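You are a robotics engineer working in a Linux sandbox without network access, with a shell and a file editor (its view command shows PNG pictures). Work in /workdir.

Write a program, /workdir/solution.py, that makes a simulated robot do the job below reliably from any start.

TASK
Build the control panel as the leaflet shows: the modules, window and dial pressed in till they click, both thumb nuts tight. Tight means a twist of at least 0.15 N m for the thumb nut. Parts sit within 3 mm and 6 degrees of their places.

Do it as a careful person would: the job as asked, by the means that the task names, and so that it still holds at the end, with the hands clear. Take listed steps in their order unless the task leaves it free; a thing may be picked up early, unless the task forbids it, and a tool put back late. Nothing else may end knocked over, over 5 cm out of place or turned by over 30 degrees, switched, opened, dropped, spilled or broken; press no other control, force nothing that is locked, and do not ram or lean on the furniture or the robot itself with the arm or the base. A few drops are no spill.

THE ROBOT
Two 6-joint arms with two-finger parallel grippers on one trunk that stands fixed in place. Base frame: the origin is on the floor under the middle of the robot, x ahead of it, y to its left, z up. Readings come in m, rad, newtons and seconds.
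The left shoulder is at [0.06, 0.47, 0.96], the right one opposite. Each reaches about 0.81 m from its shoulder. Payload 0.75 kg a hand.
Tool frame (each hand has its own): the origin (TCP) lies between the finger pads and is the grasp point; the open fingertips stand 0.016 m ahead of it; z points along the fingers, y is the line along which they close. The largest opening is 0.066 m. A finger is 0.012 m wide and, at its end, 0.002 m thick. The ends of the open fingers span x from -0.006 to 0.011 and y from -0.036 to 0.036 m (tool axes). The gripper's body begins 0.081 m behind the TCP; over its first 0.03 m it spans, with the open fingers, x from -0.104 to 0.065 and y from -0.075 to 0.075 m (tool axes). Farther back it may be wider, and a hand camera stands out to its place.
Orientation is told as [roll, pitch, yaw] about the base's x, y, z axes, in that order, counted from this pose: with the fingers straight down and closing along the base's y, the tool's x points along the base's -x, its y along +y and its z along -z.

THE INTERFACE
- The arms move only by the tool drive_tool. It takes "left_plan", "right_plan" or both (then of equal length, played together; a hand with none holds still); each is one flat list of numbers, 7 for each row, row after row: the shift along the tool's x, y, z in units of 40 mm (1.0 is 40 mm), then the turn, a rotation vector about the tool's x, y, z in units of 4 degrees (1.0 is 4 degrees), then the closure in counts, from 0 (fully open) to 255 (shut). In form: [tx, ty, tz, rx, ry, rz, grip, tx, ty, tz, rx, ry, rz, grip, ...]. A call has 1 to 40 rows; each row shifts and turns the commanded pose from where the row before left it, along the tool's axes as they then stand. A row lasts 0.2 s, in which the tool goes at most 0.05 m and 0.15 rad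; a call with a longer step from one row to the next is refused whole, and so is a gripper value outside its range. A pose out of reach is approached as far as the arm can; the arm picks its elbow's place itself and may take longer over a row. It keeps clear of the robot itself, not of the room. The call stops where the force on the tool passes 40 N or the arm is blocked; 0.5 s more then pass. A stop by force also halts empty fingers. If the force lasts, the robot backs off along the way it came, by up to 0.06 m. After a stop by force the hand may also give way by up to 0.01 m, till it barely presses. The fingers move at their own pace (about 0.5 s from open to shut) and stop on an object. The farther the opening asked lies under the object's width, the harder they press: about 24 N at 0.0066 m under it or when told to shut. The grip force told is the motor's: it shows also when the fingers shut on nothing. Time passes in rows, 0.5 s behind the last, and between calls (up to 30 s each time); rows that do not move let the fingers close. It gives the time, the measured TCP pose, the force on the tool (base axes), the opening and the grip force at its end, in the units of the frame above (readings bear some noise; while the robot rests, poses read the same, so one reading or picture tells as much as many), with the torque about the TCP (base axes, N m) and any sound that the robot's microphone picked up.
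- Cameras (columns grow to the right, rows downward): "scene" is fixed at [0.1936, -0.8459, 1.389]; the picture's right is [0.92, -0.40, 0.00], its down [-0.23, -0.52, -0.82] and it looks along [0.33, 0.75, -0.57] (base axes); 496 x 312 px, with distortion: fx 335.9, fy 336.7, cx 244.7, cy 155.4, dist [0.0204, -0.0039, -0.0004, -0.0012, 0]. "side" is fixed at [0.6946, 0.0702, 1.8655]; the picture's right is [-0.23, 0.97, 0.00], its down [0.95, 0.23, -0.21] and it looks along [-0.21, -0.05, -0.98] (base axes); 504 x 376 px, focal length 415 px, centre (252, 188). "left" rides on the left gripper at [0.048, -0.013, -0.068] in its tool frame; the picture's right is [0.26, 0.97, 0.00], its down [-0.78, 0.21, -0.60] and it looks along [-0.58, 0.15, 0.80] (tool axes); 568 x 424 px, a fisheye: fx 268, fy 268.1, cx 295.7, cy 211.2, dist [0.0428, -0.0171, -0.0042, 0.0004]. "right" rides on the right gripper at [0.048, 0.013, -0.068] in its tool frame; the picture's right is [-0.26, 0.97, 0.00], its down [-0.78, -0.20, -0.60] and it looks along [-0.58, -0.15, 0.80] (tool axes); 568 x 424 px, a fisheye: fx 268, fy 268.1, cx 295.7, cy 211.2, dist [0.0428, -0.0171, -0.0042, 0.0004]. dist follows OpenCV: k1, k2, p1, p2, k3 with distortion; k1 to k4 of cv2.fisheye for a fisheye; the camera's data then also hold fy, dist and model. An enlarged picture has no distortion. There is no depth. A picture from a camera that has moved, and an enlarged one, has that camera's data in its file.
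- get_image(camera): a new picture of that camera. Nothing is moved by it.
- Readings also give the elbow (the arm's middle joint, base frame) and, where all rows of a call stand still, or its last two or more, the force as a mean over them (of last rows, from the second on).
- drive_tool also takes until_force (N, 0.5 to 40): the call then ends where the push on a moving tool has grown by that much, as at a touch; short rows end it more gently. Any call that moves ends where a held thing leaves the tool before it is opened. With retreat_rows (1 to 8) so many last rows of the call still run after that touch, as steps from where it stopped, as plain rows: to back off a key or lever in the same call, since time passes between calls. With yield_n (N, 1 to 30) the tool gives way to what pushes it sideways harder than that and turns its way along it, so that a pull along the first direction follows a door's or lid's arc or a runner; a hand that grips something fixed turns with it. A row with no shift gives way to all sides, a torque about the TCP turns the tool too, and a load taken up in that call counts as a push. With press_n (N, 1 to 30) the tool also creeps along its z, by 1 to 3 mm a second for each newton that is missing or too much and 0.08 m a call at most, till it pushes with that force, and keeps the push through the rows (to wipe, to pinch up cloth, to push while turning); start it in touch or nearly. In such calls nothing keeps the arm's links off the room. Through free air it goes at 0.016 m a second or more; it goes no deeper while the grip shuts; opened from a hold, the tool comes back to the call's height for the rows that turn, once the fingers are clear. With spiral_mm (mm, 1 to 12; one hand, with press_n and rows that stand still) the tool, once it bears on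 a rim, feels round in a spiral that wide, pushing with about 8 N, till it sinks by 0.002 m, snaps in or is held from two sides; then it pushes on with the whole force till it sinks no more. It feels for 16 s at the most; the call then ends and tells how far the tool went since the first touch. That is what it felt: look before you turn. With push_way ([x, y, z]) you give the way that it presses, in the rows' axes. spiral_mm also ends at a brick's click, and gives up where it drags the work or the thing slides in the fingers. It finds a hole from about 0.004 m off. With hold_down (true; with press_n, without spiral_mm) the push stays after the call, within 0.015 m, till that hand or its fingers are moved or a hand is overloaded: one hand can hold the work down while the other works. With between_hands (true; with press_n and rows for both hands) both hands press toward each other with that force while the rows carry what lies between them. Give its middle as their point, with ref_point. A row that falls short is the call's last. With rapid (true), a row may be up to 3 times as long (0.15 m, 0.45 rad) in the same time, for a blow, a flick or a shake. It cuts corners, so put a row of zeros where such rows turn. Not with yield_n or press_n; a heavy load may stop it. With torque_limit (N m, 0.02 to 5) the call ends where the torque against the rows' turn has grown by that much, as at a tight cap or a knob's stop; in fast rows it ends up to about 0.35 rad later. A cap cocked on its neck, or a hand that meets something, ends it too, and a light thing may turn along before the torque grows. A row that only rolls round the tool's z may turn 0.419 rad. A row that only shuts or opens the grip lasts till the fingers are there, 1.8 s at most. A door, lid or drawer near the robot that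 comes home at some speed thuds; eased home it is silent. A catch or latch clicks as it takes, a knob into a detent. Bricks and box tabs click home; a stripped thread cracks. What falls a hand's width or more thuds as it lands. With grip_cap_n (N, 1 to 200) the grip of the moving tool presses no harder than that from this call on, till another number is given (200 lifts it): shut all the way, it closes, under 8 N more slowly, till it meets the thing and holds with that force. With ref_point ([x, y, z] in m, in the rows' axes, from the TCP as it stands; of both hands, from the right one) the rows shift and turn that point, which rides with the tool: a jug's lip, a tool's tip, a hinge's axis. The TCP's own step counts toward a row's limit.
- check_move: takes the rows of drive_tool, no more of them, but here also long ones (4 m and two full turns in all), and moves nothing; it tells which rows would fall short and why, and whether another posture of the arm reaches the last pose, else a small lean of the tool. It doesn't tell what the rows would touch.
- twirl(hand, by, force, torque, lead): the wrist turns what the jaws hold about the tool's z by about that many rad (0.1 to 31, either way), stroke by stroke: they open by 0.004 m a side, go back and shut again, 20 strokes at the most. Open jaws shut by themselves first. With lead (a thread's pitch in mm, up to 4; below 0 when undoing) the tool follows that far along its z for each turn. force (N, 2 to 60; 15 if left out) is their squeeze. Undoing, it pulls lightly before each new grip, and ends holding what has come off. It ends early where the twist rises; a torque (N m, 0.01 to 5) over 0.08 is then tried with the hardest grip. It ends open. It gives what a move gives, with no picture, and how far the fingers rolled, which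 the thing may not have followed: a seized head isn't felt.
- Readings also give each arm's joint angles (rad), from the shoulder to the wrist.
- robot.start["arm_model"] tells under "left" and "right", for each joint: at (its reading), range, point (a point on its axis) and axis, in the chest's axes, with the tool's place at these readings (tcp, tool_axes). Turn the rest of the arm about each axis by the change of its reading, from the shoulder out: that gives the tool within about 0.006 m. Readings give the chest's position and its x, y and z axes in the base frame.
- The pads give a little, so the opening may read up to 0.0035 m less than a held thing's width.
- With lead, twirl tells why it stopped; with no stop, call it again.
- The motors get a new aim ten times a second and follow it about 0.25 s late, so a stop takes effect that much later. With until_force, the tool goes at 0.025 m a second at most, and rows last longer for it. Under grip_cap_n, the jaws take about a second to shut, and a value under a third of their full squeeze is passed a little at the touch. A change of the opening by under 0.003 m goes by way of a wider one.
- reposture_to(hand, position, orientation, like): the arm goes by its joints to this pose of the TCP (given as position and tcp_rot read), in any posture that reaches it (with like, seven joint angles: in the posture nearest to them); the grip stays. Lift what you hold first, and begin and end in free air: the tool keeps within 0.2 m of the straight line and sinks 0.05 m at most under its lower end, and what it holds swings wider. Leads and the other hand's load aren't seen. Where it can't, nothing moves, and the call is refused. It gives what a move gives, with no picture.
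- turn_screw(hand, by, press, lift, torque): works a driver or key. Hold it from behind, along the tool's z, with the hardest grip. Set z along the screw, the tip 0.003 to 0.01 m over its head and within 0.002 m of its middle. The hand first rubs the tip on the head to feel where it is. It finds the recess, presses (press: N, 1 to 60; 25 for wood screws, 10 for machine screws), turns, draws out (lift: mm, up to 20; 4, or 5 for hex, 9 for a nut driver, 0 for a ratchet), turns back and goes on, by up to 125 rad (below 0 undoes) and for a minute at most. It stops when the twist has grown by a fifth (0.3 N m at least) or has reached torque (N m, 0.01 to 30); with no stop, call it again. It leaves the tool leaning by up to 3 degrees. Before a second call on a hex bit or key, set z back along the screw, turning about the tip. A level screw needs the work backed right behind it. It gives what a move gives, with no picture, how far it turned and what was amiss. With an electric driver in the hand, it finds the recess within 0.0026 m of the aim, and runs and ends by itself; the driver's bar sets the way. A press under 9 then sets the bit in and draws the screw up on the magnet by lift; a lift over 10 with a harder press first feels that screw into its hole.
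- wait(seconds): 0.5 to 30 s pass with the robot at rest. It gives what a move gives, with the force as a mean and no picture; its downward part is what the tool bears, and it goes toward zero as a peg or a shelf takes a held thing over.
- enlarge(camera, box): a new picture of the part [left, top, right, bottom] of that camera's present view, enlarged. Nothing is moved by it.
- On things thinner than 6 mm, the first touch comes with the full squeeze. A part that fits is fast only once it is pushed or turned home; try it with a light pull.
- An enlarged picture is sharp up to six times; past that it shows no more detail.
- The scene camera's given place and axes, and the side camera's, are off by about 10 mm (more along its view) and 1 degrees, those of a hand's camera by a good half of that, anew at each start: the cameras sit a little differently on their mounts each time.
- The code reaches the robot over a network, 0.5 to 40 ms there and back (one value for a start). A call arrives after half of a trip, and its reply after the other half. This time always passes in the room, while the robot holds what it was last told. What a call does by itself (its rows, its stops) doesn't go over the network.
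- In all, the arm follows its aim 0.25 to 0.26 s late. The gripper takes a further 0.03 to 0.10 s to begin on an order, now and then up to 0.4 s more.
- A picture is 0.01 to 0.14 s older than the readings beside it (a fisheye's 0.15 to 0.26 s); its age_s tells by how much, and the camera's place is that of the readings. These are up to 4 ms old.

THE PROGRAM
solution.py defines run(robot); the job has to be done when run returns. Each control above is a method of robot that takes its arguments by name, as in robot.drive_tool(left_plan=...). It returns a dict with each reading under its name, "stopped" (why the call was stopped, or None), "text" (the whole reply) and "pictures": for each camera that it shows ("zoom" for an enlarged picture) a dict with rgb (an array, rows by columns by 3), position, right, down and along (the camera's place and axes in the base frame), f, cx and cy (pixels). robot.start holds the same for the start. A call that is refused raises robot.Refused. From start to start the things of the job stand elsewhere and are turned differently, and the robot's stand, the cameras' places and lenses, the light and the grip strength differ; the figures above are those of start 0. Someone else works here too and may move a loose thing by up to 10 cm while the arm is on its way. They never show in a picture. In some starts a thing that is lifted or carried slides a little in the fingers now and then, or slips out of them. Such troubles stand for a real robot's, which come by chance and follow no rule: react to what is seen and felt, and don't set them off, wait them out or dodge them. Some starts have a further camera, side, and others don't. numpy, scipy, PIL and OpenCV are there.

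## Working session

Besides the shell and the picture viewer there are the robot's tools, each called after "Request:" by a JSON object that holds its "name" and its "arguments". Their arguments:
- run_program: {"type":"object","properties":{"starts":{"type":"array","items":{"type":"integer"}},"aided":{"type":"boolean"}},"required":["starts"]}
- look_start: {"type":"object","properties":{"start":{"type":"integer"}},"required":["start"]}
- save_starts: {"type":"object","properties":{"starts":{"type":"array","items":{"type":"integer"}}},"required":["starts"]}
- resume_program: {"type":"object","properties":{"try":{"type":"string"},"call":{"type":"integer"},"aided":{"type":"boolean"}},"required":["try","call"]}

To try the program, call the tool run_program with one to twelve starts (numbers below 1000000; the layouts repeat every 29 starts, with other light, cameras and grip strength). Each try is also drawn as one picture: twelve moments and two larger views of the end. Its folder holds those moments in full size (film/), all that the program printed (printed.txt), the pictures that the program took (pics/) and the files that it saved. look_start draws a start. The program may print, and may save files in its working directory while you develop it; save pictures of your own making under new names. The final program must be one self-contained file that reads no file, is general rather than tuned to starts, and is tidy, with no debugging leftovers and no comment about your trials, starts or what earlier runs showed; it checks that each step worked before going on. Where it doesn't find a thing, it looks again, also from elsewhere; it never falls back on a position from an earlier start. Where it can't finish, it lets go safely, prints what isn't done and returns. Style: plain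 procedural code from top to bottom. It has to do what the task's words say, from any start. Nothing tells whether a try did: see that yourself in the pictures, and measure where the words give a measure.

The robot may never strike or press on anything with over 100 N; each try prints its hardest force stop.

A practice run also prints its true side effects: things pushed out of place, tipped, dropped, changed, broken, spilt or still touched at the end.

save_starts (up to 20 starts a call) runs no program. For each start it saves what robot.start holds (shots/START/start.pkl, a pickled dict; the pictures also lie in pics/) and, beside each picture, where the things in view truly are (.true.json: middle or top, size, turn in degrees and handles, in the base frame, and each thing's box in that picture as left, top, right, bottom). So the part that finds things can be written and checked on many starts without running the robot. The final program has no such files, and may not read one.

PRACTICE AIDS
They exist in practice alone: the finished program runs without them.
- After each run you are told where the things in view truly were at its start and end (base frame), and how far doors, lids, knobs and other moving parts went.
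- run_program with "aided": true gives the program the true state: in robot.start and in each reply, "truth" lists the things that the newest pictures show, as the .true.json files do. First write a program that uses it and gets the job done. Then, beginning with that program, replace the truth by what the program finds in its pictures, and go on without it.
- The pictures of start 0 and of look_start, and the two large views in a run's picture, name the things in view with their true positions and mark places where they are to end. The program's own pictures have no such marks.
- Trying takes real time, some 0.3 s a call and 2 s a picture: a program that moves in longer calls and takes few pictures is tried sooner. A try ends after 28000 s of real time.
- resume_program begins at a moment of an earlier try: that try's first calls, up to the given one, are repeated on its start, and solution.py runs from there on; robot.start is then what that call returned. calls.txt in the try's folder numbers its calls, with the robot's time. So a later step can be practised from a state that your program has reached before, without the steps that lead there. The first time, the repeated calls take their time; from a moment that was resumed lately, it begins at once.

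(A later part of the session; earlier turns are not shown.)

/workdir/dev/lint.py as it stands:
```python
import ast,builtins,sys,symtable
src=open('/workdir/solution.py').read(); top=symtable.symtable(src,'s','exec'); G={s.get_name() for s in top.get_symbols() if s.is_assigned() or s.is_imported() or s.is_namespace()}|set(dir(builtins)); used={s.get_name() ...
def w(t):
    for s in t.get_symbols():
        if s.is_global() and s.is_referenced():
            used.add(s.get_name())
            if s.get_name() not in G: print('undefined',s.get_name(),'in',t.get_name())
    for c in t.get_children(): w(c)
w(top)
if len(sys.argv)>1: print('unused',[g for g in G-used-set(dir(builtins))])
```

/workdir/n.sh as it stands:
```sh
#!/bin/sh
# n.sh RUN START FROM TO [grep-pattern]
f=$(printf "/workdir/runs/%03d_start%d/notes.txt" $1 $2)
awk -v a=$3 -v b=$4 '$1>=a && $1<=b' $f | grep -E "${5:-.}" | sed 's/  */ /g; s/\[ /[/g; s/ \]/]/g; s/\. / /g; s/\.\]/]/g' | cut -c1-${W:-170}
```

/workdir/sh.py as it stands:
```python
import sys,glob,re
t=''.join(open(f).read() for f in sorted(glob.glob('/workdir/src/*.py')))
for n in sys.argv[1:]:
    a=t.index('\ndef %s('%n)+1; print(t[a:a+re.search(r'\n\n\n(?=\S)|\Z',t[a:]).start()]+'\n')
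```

```bash
cd /workdir; cat src/00_head.py src/20_parts.py src/45_planning.py
```

```text
"""Builds the control panel of the leaflet with two arms and their hand cameras."""
import re

import cv2
import numpy as np
from scipy import ndimage
from scipy.optimize import least_squares
from scipy.spatial.transform import Rotation

MM = 0.001
DEG = np.pi / 180
X, Y, Z = np.eye(3)


# ---------------------------------------------------------------- poses

def unit(v):
    return v / (np.linalg.norm(v, axis=-1, keepdims=True) + 1e-12)


def turn(vector):
    return cv2.Rodrigues(np.asarray(vector, float))[0]


def turn_vector(rotation):
    return Rotation.from_matrix(rotation).as_rotvec()


def frame(rotation=None, place=(0, 0, 0)):
    pose = np.eye(4)
    if rotation is not None:
        pose[:3, :3] = rotation
    pose[:3, 3] = place
    return pose


def inverse(pose):
    return frame(pose[:3, :3].T, -pose[:3, :3].T @ pose[:3, 3])


def carry(pose, points):
    return points @ pose[:3, :3].T + pose[:3, 3]


def nudged(pose, step):
    """The pose shifted by step[:3] and turned about its origin by step[3:], in the outer axes."""
    return frame(turn(step[3:]) @ pose[:3, :3], pose[:3, 3] + step[:3])


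def shifted(pose, shift):
    return frame(pose[:3, :3], pose[:3, 3] + shift)


def difference(pose, other):
    """The step that nudges other onto pose."""
    return np.r_[pose[:3, 3] - other[:3, 3], turn_vector(pose[:3, :3] @ other[:3, :3].T)]


def yaw_of(pose):
    return np.arctan2(pose[1, 0], pose[0, 0])


def spread(shift, angle):
    """Covariance of a step, from standard deviations in mm and degrees."""
    return np.diag(np.r_[np.ones(3) * shift * MM, np.ones(3) * angle * DEG] ** 2)


# ---------------------------------------------------------------- the kit
# A part's x runs along the panel to the right, its y to the back, its z up from its foot.

BUTTON_SPOTS = [(-24, -25), (4, -25), (32, -25), (60, -25), (94, -25), (100, 22)]
POST_SPOTS = [(-138, 0), (138, 0)]


def socket(x, y, width, depth, top):
    outer = (width + 5.7, None) if depth is None else (width + 5.35, depth + 5.35)
    inner = (width + 0.8, None if depth is None else depth + 0.8)
    return prism(x, y, *outer, 2, top, holes=[(x, y, *inner)], shade=1, weight=(1, 0.3))


def chamfered(width, height, chamfer):
    return (prism(0, 0, width, None, chamfer, height - chamfer),
            prism(0, 0, width - 2 * chamfer, None, 0, chamfer, weight=(0, 0.3)),
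            prism(0, 0, width - 2 * chamfer, None, height - chamfer, height, weight=(0.3, 0)))


def digit(x):
    return prism(x, 0.3, 12.4, 16.5, 17.95, 17.95, holes=[(x, 4.3, 9.6, 5.8), (x, -3.3, 9.6, 6.5)], shade=1,
                 weight=(0.5, 0))


STATION = shape(
    3,
    prism(0, 22, 897, 500, -9, 0, weight=(0.3, 0)),
    *[prism(x, y, 23, None, 0, 6, holes=[(x, y, 15, None)]) for x in (-310, -260, -210) for y in (-27.7, 27.7)],
    *[prism(x, -137, 8, 80, 0, 9) for x in (-98, 81)], *[prism(247.5, y, 112, 8, 0, 9) for y in (-132, 57.5)])
HOUSING = shape(
    2,
    prism(0, 0, 306, 102, 0, 19.5, holes=[(0, 0, 300, 96)]), prism(0, 0, 300, 96, 0, 3, weight=(0.3, 0)),
    *[prism(x, 0, 3, 92, 3, 8, shade=1, weight=(0.5, 0)) for x in (-80, 0, 80)],
    *[prism(x, y, width, None, foot, top, bevel) for x, y in POST_SPOTS
      for width, foot, top, bevel in ((18, 3, 8, 0), (12, 8, 30, 1.2), (5.7, 30, 45, 1))])
BOARD = shape(
    2,
    prism(0, 0, 296, 92, 0, 2, holes=[(x, y, 13, None) for x, y in POST_SPOTS], weight=(1, 0)),
    *[socket(x, y, 14, None, 11.9) for x, y in BUTTON_SPOTS],
    socket(-54, -29, 14, None, 5.9), socket(124, -28, 18, 12, 6.7), socket(32, 20, 80, 30, 6.7),
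    socket(-85, 0, 28, 28, 6.7), socket(-122, 27, 20, 15, 6.7), socket(-122, -27, 20, 15, 6.7),
    prism(-35, 18, 26, 24, 2, 19, 0.6), prism(128, 34, 8, None, 2, 12, 0.6), prism(-58, 37, 8, None, 2, 12, 0.6))
FASCIA = shape(
    2,
    prism(0, 0, 306, 102, 10, 13, weight=(1, 0),
          holes=[(-85, 0, 41.3, None), (32, 20, 71.4, 23.5), *[(x, y, 6.6, None) for x, y in POST_SPOTS],
                 *[(x, y, 15.3, None) for x, y in BUTTON_SPOTS]]),
    prism(0, 0, 306, 102, 0, 10, holes=[(0, 0, 300, 96)], weight=(0, 0.3)))
SELECTOR = shape(1, prism(0, 0, 28, 28, 0, 12, 0.6), prism(0, 0, 6, None, 12, 35.2),
                 prism(0, 0, 4.4, None, 35.2, 36, weight=(0.5, 0)))
DISPLAY = shape(1.5, prism(0, 0, 80, 30, 0, 18, 0.6), prism(0, -10, 70.6, 2.1, 17.95, 17.95, shade=1),
                digit(-19.4), digit(0.4), digit(17.4))
BUZZER = shape(0.7, *chamfered(14, 15, 1), prism(0, 0, 3.1, None, 14.97, 14.97, shade=1, weight=(2, 0)))
PLUG = shape(1, prism(0, 0, 18, 12, 0, 17, 0.6))
RELAY = shape(1, prism(0, 0, 20, 15, 0, 16, 0.6))
BUTTON = shape(0.8, *chamfered(14, 30, 1.5))
RING = shape(1, prism(0, 0, 37, None, 0, 1.5, holes=[(0, 0, 8.3, None)], weight=(0, 0)),
             prism(0, 0, 40, None, 1.5, 8.5, holes=[(0, 0, 6.8, None)]),
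             prism(0, 0, 37, None, 8.5, 10, holes=[(0, 0, 8.3, None)], weight=(0.5, 0)))
NUT = shape(0.8, prism(0, 0, 14, None, 0, 4.8, holes=[(0, 0, 6.6, None)], weight=(0, 0.5)),
            prism(0, 0, 22, None, 4.8, 15.2, weight=(1, 0.5)),
            prism(0, 0, 20.4, None, 15.2, 16, holes=[(0, 0, 6.6, None)], weight=(1, 0)))
DIAL = shape(1.5, prism(0, 0, 46, None, 0, 18.7, 1), prism(0, 14, 2, 13, 18.65, 18.65, shade=-1, weight=(2, 0)))
WINDOW = shape(1.5, prism(0, 0, 70.6, 22.6, 0, 4.5, weight=(0, 0.3)),
               prism(0, 0, 78, 32, 4.5, 12, 0.4, holes=[(0, 0, 68, 23)], weight=(1, 0.5)))
LEAFLET = shape(20, prism(0, 150, 440, 300, -4, 0))
RACK_CORNER = frame(None, np.array([600, 0, 0]) * MM)
LEAFLET_STAND = frame(turn(60 * DEG * X), np.array([-30, 116, 0]) * MM)


def kind(model, folds, colour, pinches=(), ups=(Z,), reversible=False):
    """A kind of thing. It looks the same in so many turns about its z, or in all if folds is 0.

    colour bounds its redness, blueness and lightness, as logarithms against the mat's.
    A pinch is a place to grip it: middle, the closing line's angles from its y, width, drawback.
    ups are the axes that may point upward while it lies about. A reversible thing has no top or bottom.
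    """
    alike = [turn(Z * yaw) @ flip for yaw in np.linspace(0, 2 * np.pi, folds or 24, endpoint=False)
             for flip in [np.eye(3), turn(np.pi * X)][:1 + reversible]]
    return {"model": model, "folds": folds, "colour": np.reshape(colour, (3, 2)), "pinches": pinches, "ups": ups,
            "reversible": reversible, "alike": np.array([frame(rotation) for rotation in alike])}


def box_pinches(width, depth, height):
    return [((0, 0, height), (90, 270), width, 0), ((0, 0, height), ACROSS, depth, 0)]


ACROSS, ANY_WAY = (0, 180), range(0, 360, 15)
PALE_GREY = (-0.04, 0.04, 0.035, 0.12, -1.0, 1.2)
BUTTON_PINCHES = [((0, 0, 20), ANY_WAY, 14, 0)]
KINDS = {
    "station": kind(STATION, 1, (-0.2, 0.2, -0.2, 0.2, -1.0, 1.0)),
    "housing": kind(HOUSING, 2, (-0.12, 0.04, 0.04, 0.2, -2.5, 0.0),
                    [((x, y, 38.5), ANY_WAY, 6, 0) for x, y in POST_SPOTS]),
    "circuit board": kind(BOARD, 1, (-2.0, -0.15, -1.0, -0.06, -2.0, 0.5),
                          [((x, -25, 7.5), range(half - 45, half + 46, 15), 19.7, abs(x) / 60)
                           for x in (-24, 4, 32) for half in ACROSS]),
    "fascia": kind(FASCIA, 1, (0.0, 0.06, -0.03, 0.05, -0.2, 1.2),
                   [((x, y, 10), ACROSS, width, drawback + x / 40)
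                    for x in (13, 30) for y, width, drawback in ((41.4, 19.3, 0), (-21.4, 59.3, 1))]),
    "selector switch": kind(SELECTOR, 4, (0.225, 0.6, -0.7, -0.05, -1.8, 0.4),
                            box_pinches(28, 28, 7.5) + [((0, 0, 20), ANY_WAY, 6, 1)], (Z, X)),
    "display": kind(DISPLAY, 1, (-0.25, 0.04, 0.04, 0.25, -3.5, 0.1),
                    [((x, 0, 11), ACROSS, 30, abs(x) / 25) for x in (-20, 0, 20)], (Z, Y)),
    "buzzer": kind(BUZZER, 0, (-0.14, 0.07, -0.01, 0.15, -3.5, -0.1), [((0, 0, 9), ANY_WAY, 14, 0)], (Z, X)),
    "coding plug": kind(PLUG, 2, (0.35, 0.85, -2.0, -0.17, -1.8, 0.7), box_pinches(18, 12, 9.5), (Z, X, Y), True),
    "relay": kind(RELAY, 2, (-2.0, -0.04, 0.22, 1.2, -2.0, 0.7), box_pinches(20, 15, 9), (Z, X, Y), True),
    "grey button": kind(BUTTON, 0, PALE_GREY, BUTTON_PINCHES, (Z, X), True),
    "green button": kind(BUTTON, 0, (-2.0, -0.3, -1.2, -0.18, -1.5, 0.8), BUTTON_PINCHES, (Z, X), True),
    "red button": kind(BUTTON, 0, (0.35, 2.0, -0.28, 0.15, -2.5, 0.5), BUTTON_PINCHES, (Z, X), True),
    "light ring": kind(RING, 0, (-0.16, -0.04, 0.05, 0.16, -0.7, 1.2), [((0, 0, 5.5), ANY_WAY, 40, 0)], (Z,), True),
    "thumb nut": kind(NUT, 0, (0.0, 0.14, -0.05, 0.11, -1.5, 1.2), [((0, 0, 9), ANY_WAY, 22, 0)], (Z, X)),
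    "dial": kind(DIAL, 0, PALE_GREY, [((0, 0, 9), ANY_WAY, 46, 0)]),
    "window": kind(WINDOW, 2, (-0.25, 0.06, -0.08, 0.2, -3.5, -0.6),
                   [((x, 0, 8.5), ACROSS, 32, abs(x) / 25) for x in (-20, 0, 20)]),
}

# The leaflet's steps: the part, and its seat in the housing's frame in mm.
STEPS = [
    ("circuit board", (0, 0, 8)),
    ("selector switch", (-85, 0, 10)), ("display", (32, 20, 10)),
    ("buzzer", (-54, -29, 10)), ("coding plug", (124, -28, 10)), ("relay", (-122, 27, 10)), ("relay", (-122, -27, 10)),
    *[(colour + " button", (x, y, 10)) for colour, (x, y) in zip(["grey"] * 4 + ["green", "red"], BUTTON_SPOTS)],
    ("light ring", (-85, 0, 22)),
    ("fascia", (0, 0, 20)),
    *[("thumb nut", (x, y, 33)) for x, y in POST_SPOTS],
    ("dial", (-85, 0, 34)), ("window", (32, 20, 28.5)),
]


# ---------------------------------------------------------------- room to move

CELL = 1.5 * MM
MAP_CORNER = np.array([0.1, -0.9])
MAP_SPOTS = MAP_CORNER + CELL * np.moveaxis(np.mgrid[:600, :1200], 0, -1)
PAD = np.array([3, 0, 12.5]) * MM
# Corners of a finger in the tool's frame, y counted from its pad: at its tip, then farther back.
FINGER = np.array([[-1.06, 0, 14.85], [9.0, 0, 14.85], [8.8, 2.1, 14.85], [-1.06, 2.1, 14.85],
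                   [-13.5, 3.4, -20], [16, 3.4, -20], [15.7, 17.6, -20], [-13.5, 17.6, -20]]) * MM
KNUCKLE = np.array([[-13.5, 3.4, -20], [16, 3.4, -20], [19, 14, -26], [19, 45, -26], [27, 45, -42],
                    [27, 12, -42], [-26, 7, -55], [22, 7, -55], [-20, 45, -55]]) * MM
PALM = np.array([(x, y, z) for x, z in ((-104, -81), (-110, -111), (-40, -81), (65, -81), (75, -111))
                 for y in (-75, -45, -15, 15, 45, 75)] + [(60, -15, -62), (60, 15, -62)]) * MM


def on_finger(points, side, gap):
    return (points + gap / 2 * Y) * [1, side, 1]


def hand_points(gap):
    """Points on the outside of the hand, in the tool's frame."""
    rings = np.array([FINGER[:4] + part * (FINGER[4:] - FINGER[:4]) for part in (0, 0.1, 0.22, 0.4, 0.65, 1, 1.5)])
    finger = np.vstack([*rings, *(rings + np.roll(rings, 1, axis=1)) / 2])
    return np.vstack([on_finger(finger, -1, gap), on_finger(finger, 1, gap), PALM])


def cells(points):
    index = np.round((points[..., :2] - MAP_CORNER) / CELL).astype(int).clip(0, np.array(MAP_SPOTS.shape[:2]) - 1)
    return index[..., 0], index[..., 1]


def stamp(heights, model, pose):
    """Raises a map of heights by a model."""
    rows, columns = cells(carry(pose, model["corners"]))
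    box = np.s_[rows.min():rows.max() + 1, columns.min():columns.max() + 1]
    tops = top_heights(model, pose, MAP_SPOTS[box].reshape(-1, 2))
    heights[box] = np.maximum(heights[box], tops.reshape(heights[box].shape))


def height_map(bench, without=()):
    """The heights of the bench and of all that is known to lie on it, apart from the given things."""
    heights = bench["fixtures"].copy()
    for thing in bench["things"]:
        if thing["pose"] is not None and not any(thing is other for other in without):
            stamp(heights, thing["model"], thing["pose"])
    return heights


def widened(heights, margin):
    size = 2 * round(margin * MM / CELL) + 1
    return cv2.dilate(heights, cv2.getStructuringElement(cv2.MORPH_ELLIPSE, (size, size)))


def danger_zones(heights):
    """Maps to keep above, each with the cost of a millimetre below it."""
    return [(heights, 2.0), (widened(heights, 3), 0.35), (widened(heights, 7.5), 0.08)]


def crowding(zones, tool, gap):
    """The cost of the hand's nearness to other things."""
    points = carry(tool, hand_points(gap))
    points[-len(PALM):, 2] -= 5 * MM
    index = cells(points)
    return sum(cost * np.clip((heights[index] - points[:, 2]).max() / MM, 0, 6 + 10 * cost) for heights, cost in zones)


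# ---------------------------------------------------------------- planning grips and stopovers

STOPOVER_COST = 2.5
HOPELESS = 1e3


def strain(arm, tools, shifts=np.zeros(3)):
    """The cost of holding the tool at each of these poses, moved by the shifts."""
    side, along = tools[..., :3, 0], tools[..., :3, 2]
    wrist = tools[..., :3, 3] - TOOL_LENGTH * along - arm["shoulder"] + shifts
    span = np.hypot(wrist[..., 0], wrist[..., 1])
    length = np.hypot(span, wrist[..., 2])
    rise, crook = np.arctan2(wrist[..., 2], span), np.arccos(np.minimum(length / ARM_LENGTH, 1))
    forearm = wrist * (np.cos(rise - crook) / span)[..., None]
    forearm[..., 2] = np.sin(rise - crook)
    bend = np.arccos((forearm * along).sum(-1).clip(-1, 1)) / DEG
    roll = np.abs(np.arctan2((forearm * tools[..., :3, 1]).sum(-1), -(forearm * side).sum(-1))) / DEG
    lean = np.arccos((-along[..., 2]).clip(-1, 1)) / DEG
    excess = ((length - 0.574) / 0.012, (0.26 - span) / 0.025, (29 - (rise + crook) / DEG) / 3, (35 - bend) / 10,
              (bend - 105) / 7, (roll - 135) / 10, (0.16 - np.linalg.norm(from_rack(arm, tools, shifts), axis=-1)) / 0.01)
    return (lean / 25) ** 2 + (roll / 220) ** 2 + sum(np.maximum(e, 0) ** 4 for e in excess)


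def grips_of(thing):
    """All ways to grip a thing: the tool's poses in its frame, and the widths and drawbacks."""
    tools, details = [], []
    for middle, yaws, width, drawback in thing["pinches"]:
        for yaw in yaws:
            for pitch in np.arange(-180, 180, 10 if len(yaws) > 2 else 5):
                rotation = turn(Z * yaw * DEG) @ turn(Y * pitch * DEG) @ TOOL_DOWN
                tools.append(frame(rotation, np.array(middle) * MM - rotation @ PAD))
                details.append((width * MM, drawback))
    return np.array(tools), *np.transpose(details)


def stopovers(bench, thing, heights):
    """Where the thing could be put down: for each of some poses, the shifts that give room, and their costs."""
    model, station = thing["model"], bench["station"]
    large = model["radius"] > 0.1
    x, y = np.mgrid[-0.4:0.41:0.03, -0.2:0.09:0.03].reshape(2, -1)
    spots = np.vstack([carry(station, np.c_[x, y, 0 * x]), thing["origin"][:3, 3]])
    floor = bench["fixtures"] if large else ground(station, MAP_SPOTS)
    free = (heights < floor + MM) & (heights < station[2, 3] + 0.012) & (large | (floor > station[2, 3] - MM))
    room = cv2.distanceTransform(free.astype(np.uint8), cv2.DIST_L2, 3) * CELL
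    upright = thing["origin"][2, 2] > 0.7
    result = []
    for up in [Z] if upright else [Z, X, -X, Y, -Y][:5 if thing["folds"] == 1 else 4 if thing["folds"] else 2]:
        for yaw in np.arange(0, 1 if up[2] and not thing["folds"] else 360, 15) * DEG + yaw_of(thing["origin"]):
            pose = resting(model, turn(Z * yaw) @ upward(up), np.zeros(2), 0)
            low, high = model["corners"][[0, -1]]
            body = np.stack(np.meshgrid(*map(np.linspace, low, high, (model["size"] / 0.009).astype(int) + 2)), -1)
            index = cells(spots[:, None] + carry(pose, body.reshape(-1, 3)))
            margins = room[index].min(1)
            shifts = np.c_[spots[:, :2], floor[index].max(1)]
            costs = ((0.008 if large else 0.016) / (margins + 1e-4)) ** 2
            costs += 3 * (floor[index] < station[2, 3] - MM).mean(1) + 2 * (model["size"] @ np.abs(up) > 0.04)
            if (costs < 4).any():
                result.append((pose, shifts[costs < 4], costs[costs < 4]))
    return result


def opening(width, play):
    return min(width + 2 * play * MM, FULL_GAP)


def seating_costs(arm, thing, goals, grips, widths, zones):
    """For each grip the cost of bringing the thing to the handiest of the goals, and which one that is."""
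    tools = goals[:, None] @ grips
    costs = 1.5 * strain(arm, tools)
    if thing["name"] == "thumb nut":
        costs += 300 * (1 + tools[..., 2, 2])
    for i, j in np.argwhere(costs < 15):
        costs[i, j] += crowding(zones, shifted(tools[i, j], 2.5 * MM * Z), opening(widths[j], 2))
    return np.where(costs < 15, costs, HOPELESS).min(0), costs.argmin(0)


def plan_route(bench, thing, goals):
    """The cheapest way to get the thing to a goal, by way of stopovers where one grip can't do it.

    Gives the first grip, and the stopovers with what it costs to go on from each.
    """
    arms, heights = bench["arms"], height_map(bench, [thing])
    zones = danger_zones(heights)
    grips, widths, drawbacks = grips_of(thing)
    some_goals = goals if len(goals) < 24 else goals[:1]
    onward = np.array([seating_costs(arm, thing, some_goals, grips, widths, zones)[0] for arm in arms]) + drawbacks
    stops = []
    for pose, shifts, costs in stopovers(bench, thing, heights):
        tools = pose @ grips
        usable = np.flatnonzero((tools[:, 2, :3] @ PALM.T).min(1) + tools[:, 2, 3] > 3 * MM)
        holding = np.array([strain(arm, tools[usable], shifts[:, None]) for arm in arms])
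        stops.append({"pose": pose, "shifts": shifts, "costs": costs, "usable": usable, "holding": holding})
    for _ in range(4):
        for stop in stops:
            usable, holding = stop["usable"], stop["holding"]
            stop["onward"] = (holding + onward[:, None, usable]).min((0, 2)) + stop["costs"] + STOPOVER_COST
            through = (holding + stop["onward"][:, None]).min(1) + drawbacks[usable]
            onward[:, usable] = np.minimum(onward[:, usable], through)
    return best_grip(bench, thing, onward, zones), stops


def best_grip(bench, thing, onward, zones):
    """The cheapest grip on the thing as it lies. Where need be the hand is canted, and the thing gives way."""
    grips, widths, _ = grips_of(thing)
    cants = np.arange(-30, 31, 7.5)
    canting = np.array([frame(turn(X * cant * DEG), PAD - turn(X * cant * DEG) @ PAD) for cant in cants])
    tools = thing["pose"] @ grips[:, None] @ canting
    costs = np.array([strain(arm, tools) for arm in bench["arms"]]) + onward[..., None] + np.abs(cants) / 5
    best = {"cost": HOPELESS}
    for k, i, j in np.transpose(np.unravel_index(np.argsort(costs, axis=None)[:1500], costs.shape)):
        if costs[k, i, j] > best["cost"]:
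            break
        failures = sum(np.exp(-np.sum((tools[i, j, :3, :3] - tried) ** 2) / 0.3) for tried in thing["failed"])
        for play, drawback in ((8, 0), (4.5, 0.5)):
            gap = opening(widths[i], play)
            for rise in (0, 2):
                tool = shifted(tools[i, j], rise * MM * Z)
                cost = costs[k, i, j] + 2 * failures + drawback + rise / 3 + crowding(zones, tool, gap)
                if cost < best["cost"]:
                    best = {"cost": cost, "arm": bench["arms"][k], "reach": inverse(thing["pose"]) @ tool,
                            "grip": grips[i], "width": widths[i], "gap": gap}
    return best


def best_stopover(bench, hold, stops):
    """The cheapest stopover for the thing in the hand: its cost and the thing's pose there."""
    thing, options = hold["thing"], []
    for stop in stops:
        poses = stop["pose"] @ thing["alike"][::1 + thing["reversible"]]
        costs = strain(hold["arm"], poses @ hold["grip"], stop["shifts"][:, None]) + stop["onward"][:, None]
        options += [(costs[i, j], shifted(poses[j], stop["shifts"][i])) for i, j in enumerate(costs.argmin(1))]
    zones, gap = danger_zones(height_map(bench, [thing])), opening(hold["width"], 5)
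    options = [(cost + crowding(zones, pose @ hold["grip"], gap), pose)
               for cost, pose in sorted(options, key=lambda o: o[0])[:300]]
    return min(options, key=lambda o: o[0], default=(HOPELESS, thing["origin"]))
```

```bash
cd /workdir; W=140 ./n.sh 20 3 60 215 | grep -v search | head -150
```

```text
64 arm [0.5 0.3 -0.3 1.1 -2.8 1.9] [-2.6 0.8 2 0.6 -0.2 -0.1] [132.8 140.4 131.7]
64 arm [0.9 0.1 0.3 -4.4 -0.4 2.2] [-0.5 3.8 1 0.1 0.5 0] [107.6 118.2 110.3]
67 examine housing left 0.76 [-3.8 -2.4 0.3] tilt 0.97 foot -1.29
69 label 0.86
69 STEP 0 circuit board 0 call 69 t=138 cpu=63
71 examine circuit board left 0.95 [-0.5 -0.1 0] tilt 0.52 foot 7.96
71 plan left 0.07 lean 0.52 width 19.70 stretch 406.83
73 panel 0.81 [-0.5 -0.1 -0.4 0.1 0.6 0]
75 hover 0.91 [-0.5 0.1 0.2 -0.1 0.3 -0]
76 approach 0 [3 -2.5 3.2] [-3 2 -8 0 -1 -0]
77 approach 1 [0.1 -2.5 2.1] [3 -2 -8 2 -1 5]
78 approach 2 [-0.1 -0 1.7] [6 -4 -5 5 1 1]
79 gap 18.80 19.70
83 hold 0.88 [2.7 0.2 -2.6 -0.1 -0.5 -0.5]
83 seat cost 0.01 detour 2.63
85 hold 0.90 [0.1 -0 0 0 0.1 0]
86 approach 0 [-1 -1.5 3.1] [6 -26 7 7 4 8]
87 approach 1 [5.1 -2.2 9.1] [7 -38 -1 0 -1 9]
88 approach 2 [1.4 -2.1 4.8] [8 -36 -5 0 5 7]
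89 approach 3 [0.7 -0.1 2.3] [8 -42 7 0 -6 7]
90 slid [-1 -0] [2.8 1.4 0.1] -4.90
91 slid [-1 -0] [-3.3 -0.1 -0.1] -4.20
92 slid [-1 -0] [-3.1 -0.4 -2.6] 11.40
93 down [-2.5 -0.7 17.5 -0.1 -0.5 -0.6] 31.30
94 down [-1.7 -0.7 16.4 -0 -0.8 -0.6] 30.80
99 TRUE circuit board [-1 -5] foot 9.00 yaw -1.00 tilt 22 housing [0.527, 0.202] -90.00
99 STEP 0 circuit board 1 call 99 t=174 cpu=65
101 examine circuit board left 0.94 [-1.9 1.1 1.4] tilt 22.27 foot 8.83
103 examine circuit board left 0.94 [-1.6 1 1] tilt 21.91 foot 8.32
103 seated? [-0 0.3 18.6 -0.5 -21.6 -1.3]
103 plan left 1.14 lean 21.91 width 19.70 stretch 449.84
105 hover 0.93 [-1.3 -0.1 0 -0 0.2 -0]
106 approach 0 [-0.7 -0.2 1.6] [6 1 -3 1 5 7]
107 gap 18.60 19.70
111 hold 0.88 [-1.4 0.3 -3.6 -0.7 -1 -0.5]
111 seat cost 0.25 detour 2.64
113 hold 0.87 [0 0 0.1 0 0.1 -0]
115 set down [-1.5 2.4 -0.2 0.3 0.2 -0.1]
119 STEP 0 circuit board 2 call 119 t=200 cpu=68
121 examine circuit board left 0.95 [3.2 3.5 0.4] tilt 0.49 foot 8.24
121 plan left 0.07 lean 0.49 width 19.70 stretch 399.54
123 panel 0.80 [-3.9 1.3 0.1 -0 0.1 -0.9]
125 hover 0.91 [-1.1 -0.1 -0.1 -0.1 0.3 -0]
126 approach 0 [1.2 -1.8 -6.1] [3 21 0 3 -26 -4]
127 approach 1 [-1.7 0.6 3.2] [6 10 -4 2 -3 3]
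128 approach 2 [0.6 0.2 3.3] [6 6 -2 1 -6 5]
129 gap 19.00 19.70
133 hold 0.88 [-0.8 0.1 -3.4 -0.1 -0 -0.1]
133 seat cost 0.30 detour 2.63
135 hold 0.89 [-0 0.1 0.2 0.1 0.2 -0.1]
136 approach 0 [-0.1 -2.4 3.2] [8 -23 1 6 5 5]
137 approach 1 [3.3 -0.9 7.3] [6 -32 -6 4 8 5]
138 approach 2 [3.4 -1.1 7.9] [5 -40 -6 1 6 6]
139 approach 3 [1.8 -1.6 1.5] [7 -30 -16 -0 10 7]
140 approach 4 [-0.5 -1.9 1.8] [9 -34 -12 3 10 10]
141 slid [-1 -0] [4 1 -0.4] -4.80
142 slid [-1 -0] [-3.2 -1.5 0] -3.20
143 slid [-1 -0] [-2.8 -2.1 -1.6] 14.50
144 down [-2.7 -2.2 20.2 -0.2 -0.4 -0.5] 16.60
145 down [-2.7 -2.2 20.2 -0.2 -0.4 -0.5] 15.40
146 TRUE circuit board [2.1 -4] foot 27.00 yaw 0.00 tilt 4 housing [0.523, 0.203] -91.00
146 TROUBLE the circuit board doesn't go into its seat
150 set down [-1.9 0.9 0.1 0.2 -0 -0.5]
156 STEP 0 circuit board 3 call 156 t=243 cpu=71
158 examine circuit board left 0.95 [-4.7 -3.6 -0.2] tilt 0.55 foot 7.91
158 plan left 0.29 lean 0.55 width 19.70 stretch 397.75
160 panel 0.74 [-5.6 7.3 -1.2 -2.1 -0.4 -1.3]
162 hover 0.92 [-0.7 0.7 0.4 -0.3 0.2 -0.1]
163 approach 0 [2.9 -1.2 3.6] [-7 0 -8 5 6 -10]
164 approach 1 [1.2 -1.4 3.4] [-3 -7 -5 -3 3 2]
165 approach 2 [-0.2 -1.6 2.6] [5 -7 -8 -8 10 13]
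166 gap 18.80 19.70
170 hold 0.90 [-2 0.1 -2.6 0.4 -0.5 0.2]
170 seat cost 0.38 detour 2.71
172 hold 0.90 [0.2 -0 0 -0.1 0.6 -0.2]
173 approach 0 [-3.3 3.8 -5.2] [-1 -9 7 7 15 5]
174 approach 1 [-2.4 3.3 -5.3] [-1 -5 14 -1 12 9]
174 TROUBLE something is in the way
178 set down [-2.9 1.8 0.2 0.3 0.5 -0.1]
184 STEP 0 circuit board 4 call 184 t=276 cpu=74
186 examine circuit board left 0.95 [2.3 -1 0.1] tilt 0.45 foot 8.23
186 plan left 0.41 lean 0.45 width 19.70 stretch 398.16
188 panel 0.85 [-4.2 -3 1.8 1.9 0.2 0.2]
190 hover 0.90 [0.5 0.4 -0.3 -0.3 0.5 -0]
191 approach 0 [1.2 -0.6 3] [-2 -1 -2 0 3 0]
192 approach 1 [-0.3 -2.7 3.3] [2 -6 -5 -1 9 6]
193 approach 2 [0.5 -1.9 1.3] [8 -4 -6 1 7 8]
194 gap 19.00 19.70
198 hold 0.89 [1.7 -0 -1.8 0.1 -0.3 0.5]
198 seat cost 0.18 detour 2.83
200 hold 0.90 [-0 -0.1 0.1 0 -0.1 0]
201 approach 0 [3.4 -0.1 4.8] [2 -25 -2 0 2 3]
202 approach 1 [3 -1.8 6.1] [3 -28 -15 -3 11 10]
203 approach 2 [0.9 -2.2 7.1] [4 -35 -17 2 19 5]
204 approach 3 [0.5 -1 1.7] [5 -36 -9 4 6 7]
205 slid [-1 0] [3.9 1.3 0.1] -4.20
206 slid [-1 0] [-1.8 1 -0.7] -2.80
207 slid [-1 0] [-1.9 1.1 -4.1] 9.10
208 down [0.1 0.1 14.8 -0.7 -0.7 0.3] 28.30
209 down [-3.6 3.4 -2.4 -0.2 0 0.3] 16.50
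214 TRUE circuit board [0 0] foot 8.00 yaw 0.00 tilt 0 housing [0.506, 0.214] -92.00
214 GIVE UP the circuit board doesn't get into its seat
```

```bash
cd /workdir; W=130 ./n.sh 20 13 0 125 | grep -v search | head -70; echo; W=130 ./n.sh 20 6 0 60 "step"; python3 sh.py park
```

```text
2 in step [0.8 -0.1 -3.7 -0.1 1.7 4.8]
4 in step [1.1 -3 -0.6 -2.1 1.6 1.7]
64 arm [0.2 -0.3 0.4 1 -1.4 4.1] [13.1 -7.9 -6.6 -0.6 0.1 -2.1] [144.4 153.7 141.1]
64 arm [0.7 0.8 -0.2 -2.1 0.3 3.8] [1.2 -5.2 2.5 0.6 -0.5 0.2] [104.4 112.7 103.4]
66 examine housing right 0.74 [-4.4 1.9 -0.8] tilt 0.64 foot -1.45
68 label 0.20
68 STEP 0 circuit board 0 call 68 t=137 cpu=62
70 examine circuit board right 0.92 [0.9 1 -0.3] tilt 0.59 foot 7.17
70 plan right 0.50 lean 10.35 width 19.70 stretch 433.26
72 panel 0.82 [1.3 -0.3 0.4 0.4 0.1 -0]
74 hover 0.86 [1.5 0.1 0.3 0 0 0.1]
75 approach 0 [-1.5 1.3 -5.1] [-0 16 9 -2 -15 4]
76 approach 1 [0.1 -0.3 -5.2] [6 27 -1 5 -19 -5]
76 TROUBLE something is in the way
78 STEP 0 circuit board 1 call 78 t=150 cpu=64
80 examine circuit board right 0.91 [0.5 3.3 -0.1] tilt 0.68 foot 7.17
80 plan right 0.84 lean 10.67 width 19.70 stretch 445.05
82 panel 0.75 [-2.1 2.5 0.7 -0.2 -0.5 0.2]
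84 hover 0.87 [-0.1 2.6 -0.1 -0.4 -0 0]
85 approach 0 [1.1 1.3 -5.3] [-2 20 -10 3 -11 -7]
86 approach 1 [-2.7 -2.7 -5.4] [3 22 3 -2 -22 -0]
86 TROUBLE something is in the way
88 STEP 0 circuit board 2 call 88 t=163 cpu=66
90 examine circuit board right 0.91 [5.5 4.2 0] tilt 0.62 foot 7.20
90 plan right 0.98 lean 0.62 width 19.70 stretch 458.27
92 panel 0.82 [-2.7 -6.3 -0.2 0.9 -0.9 -0]
94 hover 0.86 [-2.4 -4.3 0.4 0.4 -0.4 0.1]
95 approach 0 [2.1 3.1 -4.6] [-5 19 2 2 -20 1]
96 approach 1 [-1.4 -0.6 -5] [-0 26 -6 -1 -25 0]
97 approach 2 [-1.8 -1.2 -4.7] [7 30 -7 -4 -23 9]
97 TROUBLE something is in the way
99 STEP 0 circuit board 3 call 99 t=180 cpu=68
101 examine circuit board right 0.91 [5.3 6.8 -0.6] tilt 0.64 foot 6.92
101 plan right 1.03 lean 0.64 width 19.70 stretch 462.24
103 panel 0.63 [-0.2 6.2 -1.7 -2 1.4 0.2]
105 hover 0.88 [-2.7 1.7 -0.2 -0.7 -0.3 -0]
106 approach 0 [0.3 1.7 -4.8] [4 20 -10 0 -8 1]
107 approach 1 [-0.2 -0.7 -5] [4 28 -11 5 -12 -9]
108 approach 2 [-1.3 -2.3 -4.8] [5 29 -3 2 -18 -5]
108 TROUBLE something is in the way
110 STEP 0 circuit board 4 call 110 t=197 cpu=70
112 examine circuit board right 0.92 [5.9 4.5 -0] tilt 0.61 foot 6.69
112 plan right 1.29 lean 10.59 width 19.70 stretch 460.36
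114 panel 0.60 [0.4 -3.8 -0.2 1.3 2.6 -0.3]
114 panel 0.62 [0.5 1.1 0.4 0.4 4 -0.2]
116 hover 0.89 [-4.5 -2.5 0.6 0 -0.9 -0.2]
117 approach 0 [0.3 1 -5.4] [5 19 4 5 -11 -9]
118 approach 1 [-2.1 -3.4 -5.2] [6 23 -3 -4 -10 4]
118 TROUBLE something is in the way
120 GIVE UP the circuit board doesn't get into its seat

2 in step [0.4 -1.9 -2.4 -4.2 1.2 3.6]
4 in step [-1.5 -1.4 -4.6 0 3 -3.4]
def park(arm):
    """Takes the arm up and aside, clear of the other one, and there brings its commanded pose into step."""
    pose = tool_pose(arm)
    wrist = carry(pose, -TOOL_LENGTH * Z) - arm["shoulder"]
    raised = unit(wrist * [1, 1, 0]) * min(np.linalg.norm(wrist[:2]), 0.53) + max(wrist[2], 0.13) * Z
    home = posed(arm, arm["shoulder"] + [0.28, 0, 0.02], np.zeros(3), 0.0)
    if np.linalg.norm(difference(home, pose)[:3]) > 0.04:
        move(arm, shifted(pose, raised - wrist), home)
    if not arm["in step"]:
        pose, angles = arm["read"], arm["angles"]
        take_readings(arm, arm["robot"].reposture_to(
            hand=arm["name"], position=pose[:3, 3].tolist(), like=np.insert(angles, 2, 0).tolist(),
            orientation=Rotation.from_matrix(pose[:3, :3] @ TOOL_DOWN).as_euler("xyz").tolist()))
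        arm["lag"], arm["in step"] = angles - arm["angles"], True
        note(" in step", arm["lag"] * 1e3)
```

```bash
cd /workdir; W=120 ./n.sh 20 6 66 400 | grep -v search | head -120; cat dev/log.py | head -70; cat build.sh
```

```text
66 examine housing right 0.82 [-5.9 0.9 -1.2] tilt 0.85 foot -3.32
68 label 0.99
68 STEP 0 circuit board 0 call 68 t=136 cpu=61
70 examine circuit board right 0.94 [-0.4 -0.3 0.2] tilt 0.08 foot 9.03
70 plan right 0.94 lean 10.02 width 19.70 stretch 449.42
72 panel 0.81 [0.6 -0.2 0.7 0.6 0.3 -0]
74 hover 0.90 [-0.2 -0.1 -0.4 -0.1 0.3 -0.1]
75 approach 0 [2 -0.7 -7.5] [-10 23 -4 5 -14 -7]
76 approach 1 [-1.1 -3.7 -7.4] [-12 33 -3 7 -12 -7]
76 TROUBLE something is in the way
78 STEP 0 circuit board 1 call 78 t=150 cpu=63
80 examine circuit board right 0.94 [6.6 7 0.7] tilt 0.05 foot 9.31
80 plan right 1.20 lean 9.95 width 19.70 stretch 463.94
82 panel 0.80 [0.1 0.1 -0.2 -0.1 -0 0.1]
84 hover 0.91 [0.8 -0 -0.7 0 0.1 -0]
85 approach 0 [2.1 1.2 2.4] [-1 1 -2 5 -7 -11]
86 approach 1 [2.3 1.2 2.3] [-8 3 -12 3 3 -6]
87 approach 2 [1.4 2.4 2.2] [-5 3 -17 -1 4 -0]
88 approach 3 [1.2 3.8 2.3] [-4 2 -16 6 -7 -5]
89 approach 4 [-1.3 0.1 2] [-3 -3 -12 4 4 -12]
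90 gap 19.00 19.70
94 hold 0.83 [-1.2 0.6 -2.6 0.5 -1 -1]
94 seat cost 0.59 detour 3.80
96 hold 0.85 [-0.2 0 -0.4 -0.3 -0.9 -0.1]
97 approach 0 [5 2.8 3.7] [-6 4 -21 2 -4 -6]
98 approach 1 [3 2 8.4] [-7 -7 -26 3 1 -7]
99 approach 2 [2.3 0.4 4.2] [-9 -7 -26 3 0 -8]
100 approach 3 [1.5 -0.4 1.3] [-10 -6 -25 4 -2 -9]
101 slid [1 -0] [-3.6 1.9 0.1] 2.80
102 slid [1 -0] [4.2 2.7 0.4] 2.30
103 slid [1 -0] [-5.6 -5.9 -16.6] 0.80
104 down [-7.2 -7.1 -1.9 -1.7 1.5 -0] 12.90
109 TRUE circuit board [1 0] foot 8.00 yaw 0.00 tilt 0 housing [0.49, -0.055] -92.00
109 STEP 0 circuit board 2 call 109 t=188 cpu=66
111 examine circuit board right 0.91 [-2 -0.9 2.7] tilt 0.14 foot 8.03
111 seated? [-9.1 -7.8 0.9 0.1 0.4 -0.8]
111 DONE circuit board False 0
111 STEP 1 selector switch 0 call 111 t=191 cpu=66
114 examine selector switch left 0.94 [-0.7 -1.5 0.1] tilt 0.35 foot -1.15
114 plan left 2.74 lean 19.68 width 6.00 stretch 378.60
116 hover 0.75 [0.3 0.1 0 0.5 -0.6 -0.3]
117 approach 0 [1.6 0.9 2.6] [-0 -1 -4 6 -1 -7]
118 approach 1 [1.9 1.1 2.5] [-10 -3 -9 2 5 -7]
119 approach 2 [1.2 -2.5 2.2] [-5 -5 -11 10 4 -8]
120 approach 3 [1.6 -2.2 1.8] [-1 -5 -13 3 5 -2]
121 approach 4 [0.9 -1.2 0.5] [5 -3 -13 4 3 0]
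122 gap 4.70 6.00
126 hold 0.52 [0.1 -0 -1.2 2.3 0.5 0.6]
126 hold 0.52 [0.1 -0 -1.2 2.3 0.5 0.6]
126 seat cost 1.02 detour 5.85
128 hold 0.76 [0.5 0.1 -0.3 -2.4 0.8 -0.7]
129 panel 0.70 [-0.6 0.6 -2.3 2.1 1.9 0.5]
130 approach 0 [1.2 -1 4.3] [-3 -26 4 -6 1 5]
131 approach 1 [-0.5 -1.3 4.1] [4 -34 10 2 -4 -3]
132 approach 2 [1.2 -1.5 4.2] [3 -33 0 3 3 -6]
133 approach 3 [1.6 -0.5 4.1] [3 -37 4 -2 -2 0]
134 approach 4 [2.1 -1.3 3.9] [3 -38 -1 -1 -3 -2]
135 slid [-0.7 0.7] [2.3 -2.8 -3] -5.10
136 slid [-0.7 0.7] [-3.8 2 -3.7] -4.40
137 TEXT heard: snap
137 slid [-0.7 0.7] [-5.1 4.3 -6.9] 11.10
142 TRUE selector switch [-86 -0.5] foot 10.00 yaw 89.00 tilt 0 housing [0.485, -0.051] -91.00
142 STEP 1 selector switch 1 call 142 t=233 cpu=69
144 examine selector switch left 0.77 [-8.1 3.3 -12.4] tilt 168.26 foot -4.00
146 examine selector switch left 0.89 [-3.6 2.5 -12.6] tilt 162.82 foot -4.00
148 examine selector switch left 0.85 [-2.9 9.7 -12.4] tilt 174.04 foot -4.00
150 examine selector switch left 0.85 [-3.1 2.4 2.6] tilt 0.35 foot 10.99
151 panel 0.82 [-4 3.7 2 -2.6 -2 0.8]
151 seated? [-1.5 1.4 2 0.9 0 0.5]
151 DONE selector switch False 0
151 STEP 2 display 0 call 151 t=248 cpu=71
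153 examine display left 1.00 [-0.9 1.1 0.2] tilt 178.39 foot -3.08
155 examine display left 0.92 [-0.8 1.3 2.6] tilt 1.13 foot -0.36
155 plan left 5.46 lean 3.91 width 30.00 stretch 307.86
157 hover 0.88 [-0.7 0.1 -0.2 0.7 -0.5 -0.1]
158 approach 0 [0.9 -2.4 3.5] [10 -5 -2 -6 4 17]
159 approach 1 [3.3 -1 0.9] [7 -3 -5 -9 -6 12]
160 approach 2 [0.5 0.8 -0.2] [1 -3 -1 5 -6 -3]
161 gap 29.20 30.00
165 hold 0.87 [-1.1 0.2 -0.1 0.3 0.4 -1.1]
165 seat cost 1000.00 detour 4.53
167 hold 0.77 [0.1 0 -0 -0.1 -0.1 0.2]
169 set down [-2.1 -1.3 0.1 0 0.2 -0.2]
173 STEP 2 display 1 call 173 t=278 cpu=73
175 examine display left 0.94 [-1.2 0.2 -0.5] tilt 178.68 foot -1.19
177 examine display left 0.95 [-0.4 -0.5 -0.3] tilt 0.28 foot -0.32
177 plan right 1.74 lean 19.75 width 30.00 stretch 457.11
180 hover 0.90 [-0.4 -0.3 0.6 -0.6 0.3 0.1]
181 approach 0 [0.5 4.5 6.8] [1 -7 -9 3 -6 -5]
182 approach 1 [-0.5 0.1 -0.2] [7 -3 -9 7 -1 -7]
183 gap 17.10 30.00
187 TROUBLE the fingers missed the display
189 STEP 2 display 2 call 189 t=306 cpu=76
191 examine display right 0.98 [-0.1 -0.9 6.4] tilt 89.64 foot 0.30
193 examine display right 0.99 [0.6 -0.3 5.4] tilt 88.69 foot -0.64
195 examine display right 0.96 [0.1 -0.3 5.5] tilt 90.24 foot -0.22


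import pickle, time, os
np.set_printoptions(precision=2,suppress=True,linewidth=200)
LOG=[]
class Log:
    def __init__(s,robot):
        s.r=robot; s.start=robot.start; s.Refused=robot.Refused; s.f=open('log.pkl','wb'); s.put('start',{},robot.start); s.last=robot.start; s.n=0; s.shown=0; LOG.append(s)
    def put(s,name,kw,r):
        q={k:(v if k!='pictures' else {c:{a:b for a,b in p.items() if a!='rgb'} for c,p in v.items()}) for k,v in r.items()}
        pickle.dump((name,kw,q,time.time()),s.f); s.f.flush()
    def __getattr__(s,name):
        def f(**kw):
            r=getattr(s.r,name)(**kw); s.put(name,kw,r); s.n+=1
            if 'left_position' in r:
                s.last=r
                x=[l for l in r['text'].split('\n') if l.strip() and not l.startswith(('left_','right_','time','chest','left joints','right joints','stops so far'))]
                if x and name not in('enlarge','get_image'): note('   TEXT',' | '.join(x)[:400])
            return r
        return f
U=np.repeat([MM,DEG],3)
def note(*a): print(LOG[0].n,*[('%.2f'%x if isinstance(x,(float,np.floating)) else ' '.join(str(np.round(x,1)).split()) if isinstance(x,np.ndarray) else x) for x in a],file=open('notes.txt','a'))
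def calls(bench):
    b=dict(bench,fixtures=None,arms=[dict(a,robot=None) for a in bench['arms']],things=[{k:v for k,v in t.items() if k not in KINDS[t['name']]} for t in bench['things']])
    pickle.dump(b,open('state%04d.pkl'%LOG[0].n,'wb'))
    return '%d t=%d cpu=%d'%(LOG[0].n,LOG[0].last['time'],time.process_time())
def show(view,model,pose,others,score):
    pickle.dump((LOG[0].n,[k for k in KINDS if KINDS[k]['model'] is model],pose,[([k for k in KINDS if KINDS[k]['model'] is m][0],p) for m,p in others],score),open('shown.pkl','ab'))
    im=(255*(np.clip(view['smooth'],0,255)/255)**.7).astype(np.uint8)[...,::-1].copy()
    for u in outline(view,model,pose,others,limit=900)['pixels']: cv2.circle(im,tuple(int(x) for x in np.round(u*16)),12,(255,0,255),-1,cv2.LINE_AA,4)
    cv2.putText(im,'%d %.2f'%(LOG[0].n,score),(4,28),0,1,(0,255,255),2); cv2.imwrite('v%04d.jpg'%LOG[0].n,im)
def truth(arm,name):
    if 'truth' not in arm['robot'].start: return
    T=arm['robot'].get_image(camera='side' if 'side' in arm['robot'].start['pictures'] else 'scene')['truth']
    H=[t for t in T if t['name']=='panel housing']; C=[t for t in T if t['name'].replace('push ','').replace(' module','')==name]
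    if H and C:
        H=H[0]; t=min(C,key=lambda t:np.linalg.norm(t['centre']-tool_pose(arm)[:3,3])); d=turn(-Z*H['yaw']*DEG)@(np.array(t['centre'])-H['centre'])
        note('   TRUE',name,d[:2]/MM,'foot',(t['foot_top_z'][0]-.749)/MM,'yaw',t['yaw']-H['yaw'],'tilt',t['tilt'],'housing',H['centre'][:2],H['yaw'])
def resume(robot,blob,n,aided):
    import base64
    b=pickle.loads(base64.b64decode(blob)); robot.n=n
    if aided: robot.start=dict(robot.start,truth=[],pictures={})
    for a in b['arms']: a['robot']=robot
    b['things']=[dict(KINDS[t['name']],**t) for t in b['things']]; K=b['station']
    F=b['fixtures']=ground(K,MAP_SPOTS).astype(np.float32); stamp(F,STATION,K); stamp(F,LEAFLET,K@LEAFLET_STAND); robot.last={'time':0}
    return b
cd /workdir; cat src/*.py dev/log.py > solution.py; python3 -c "import solution"; python3 dev/lint.py
```

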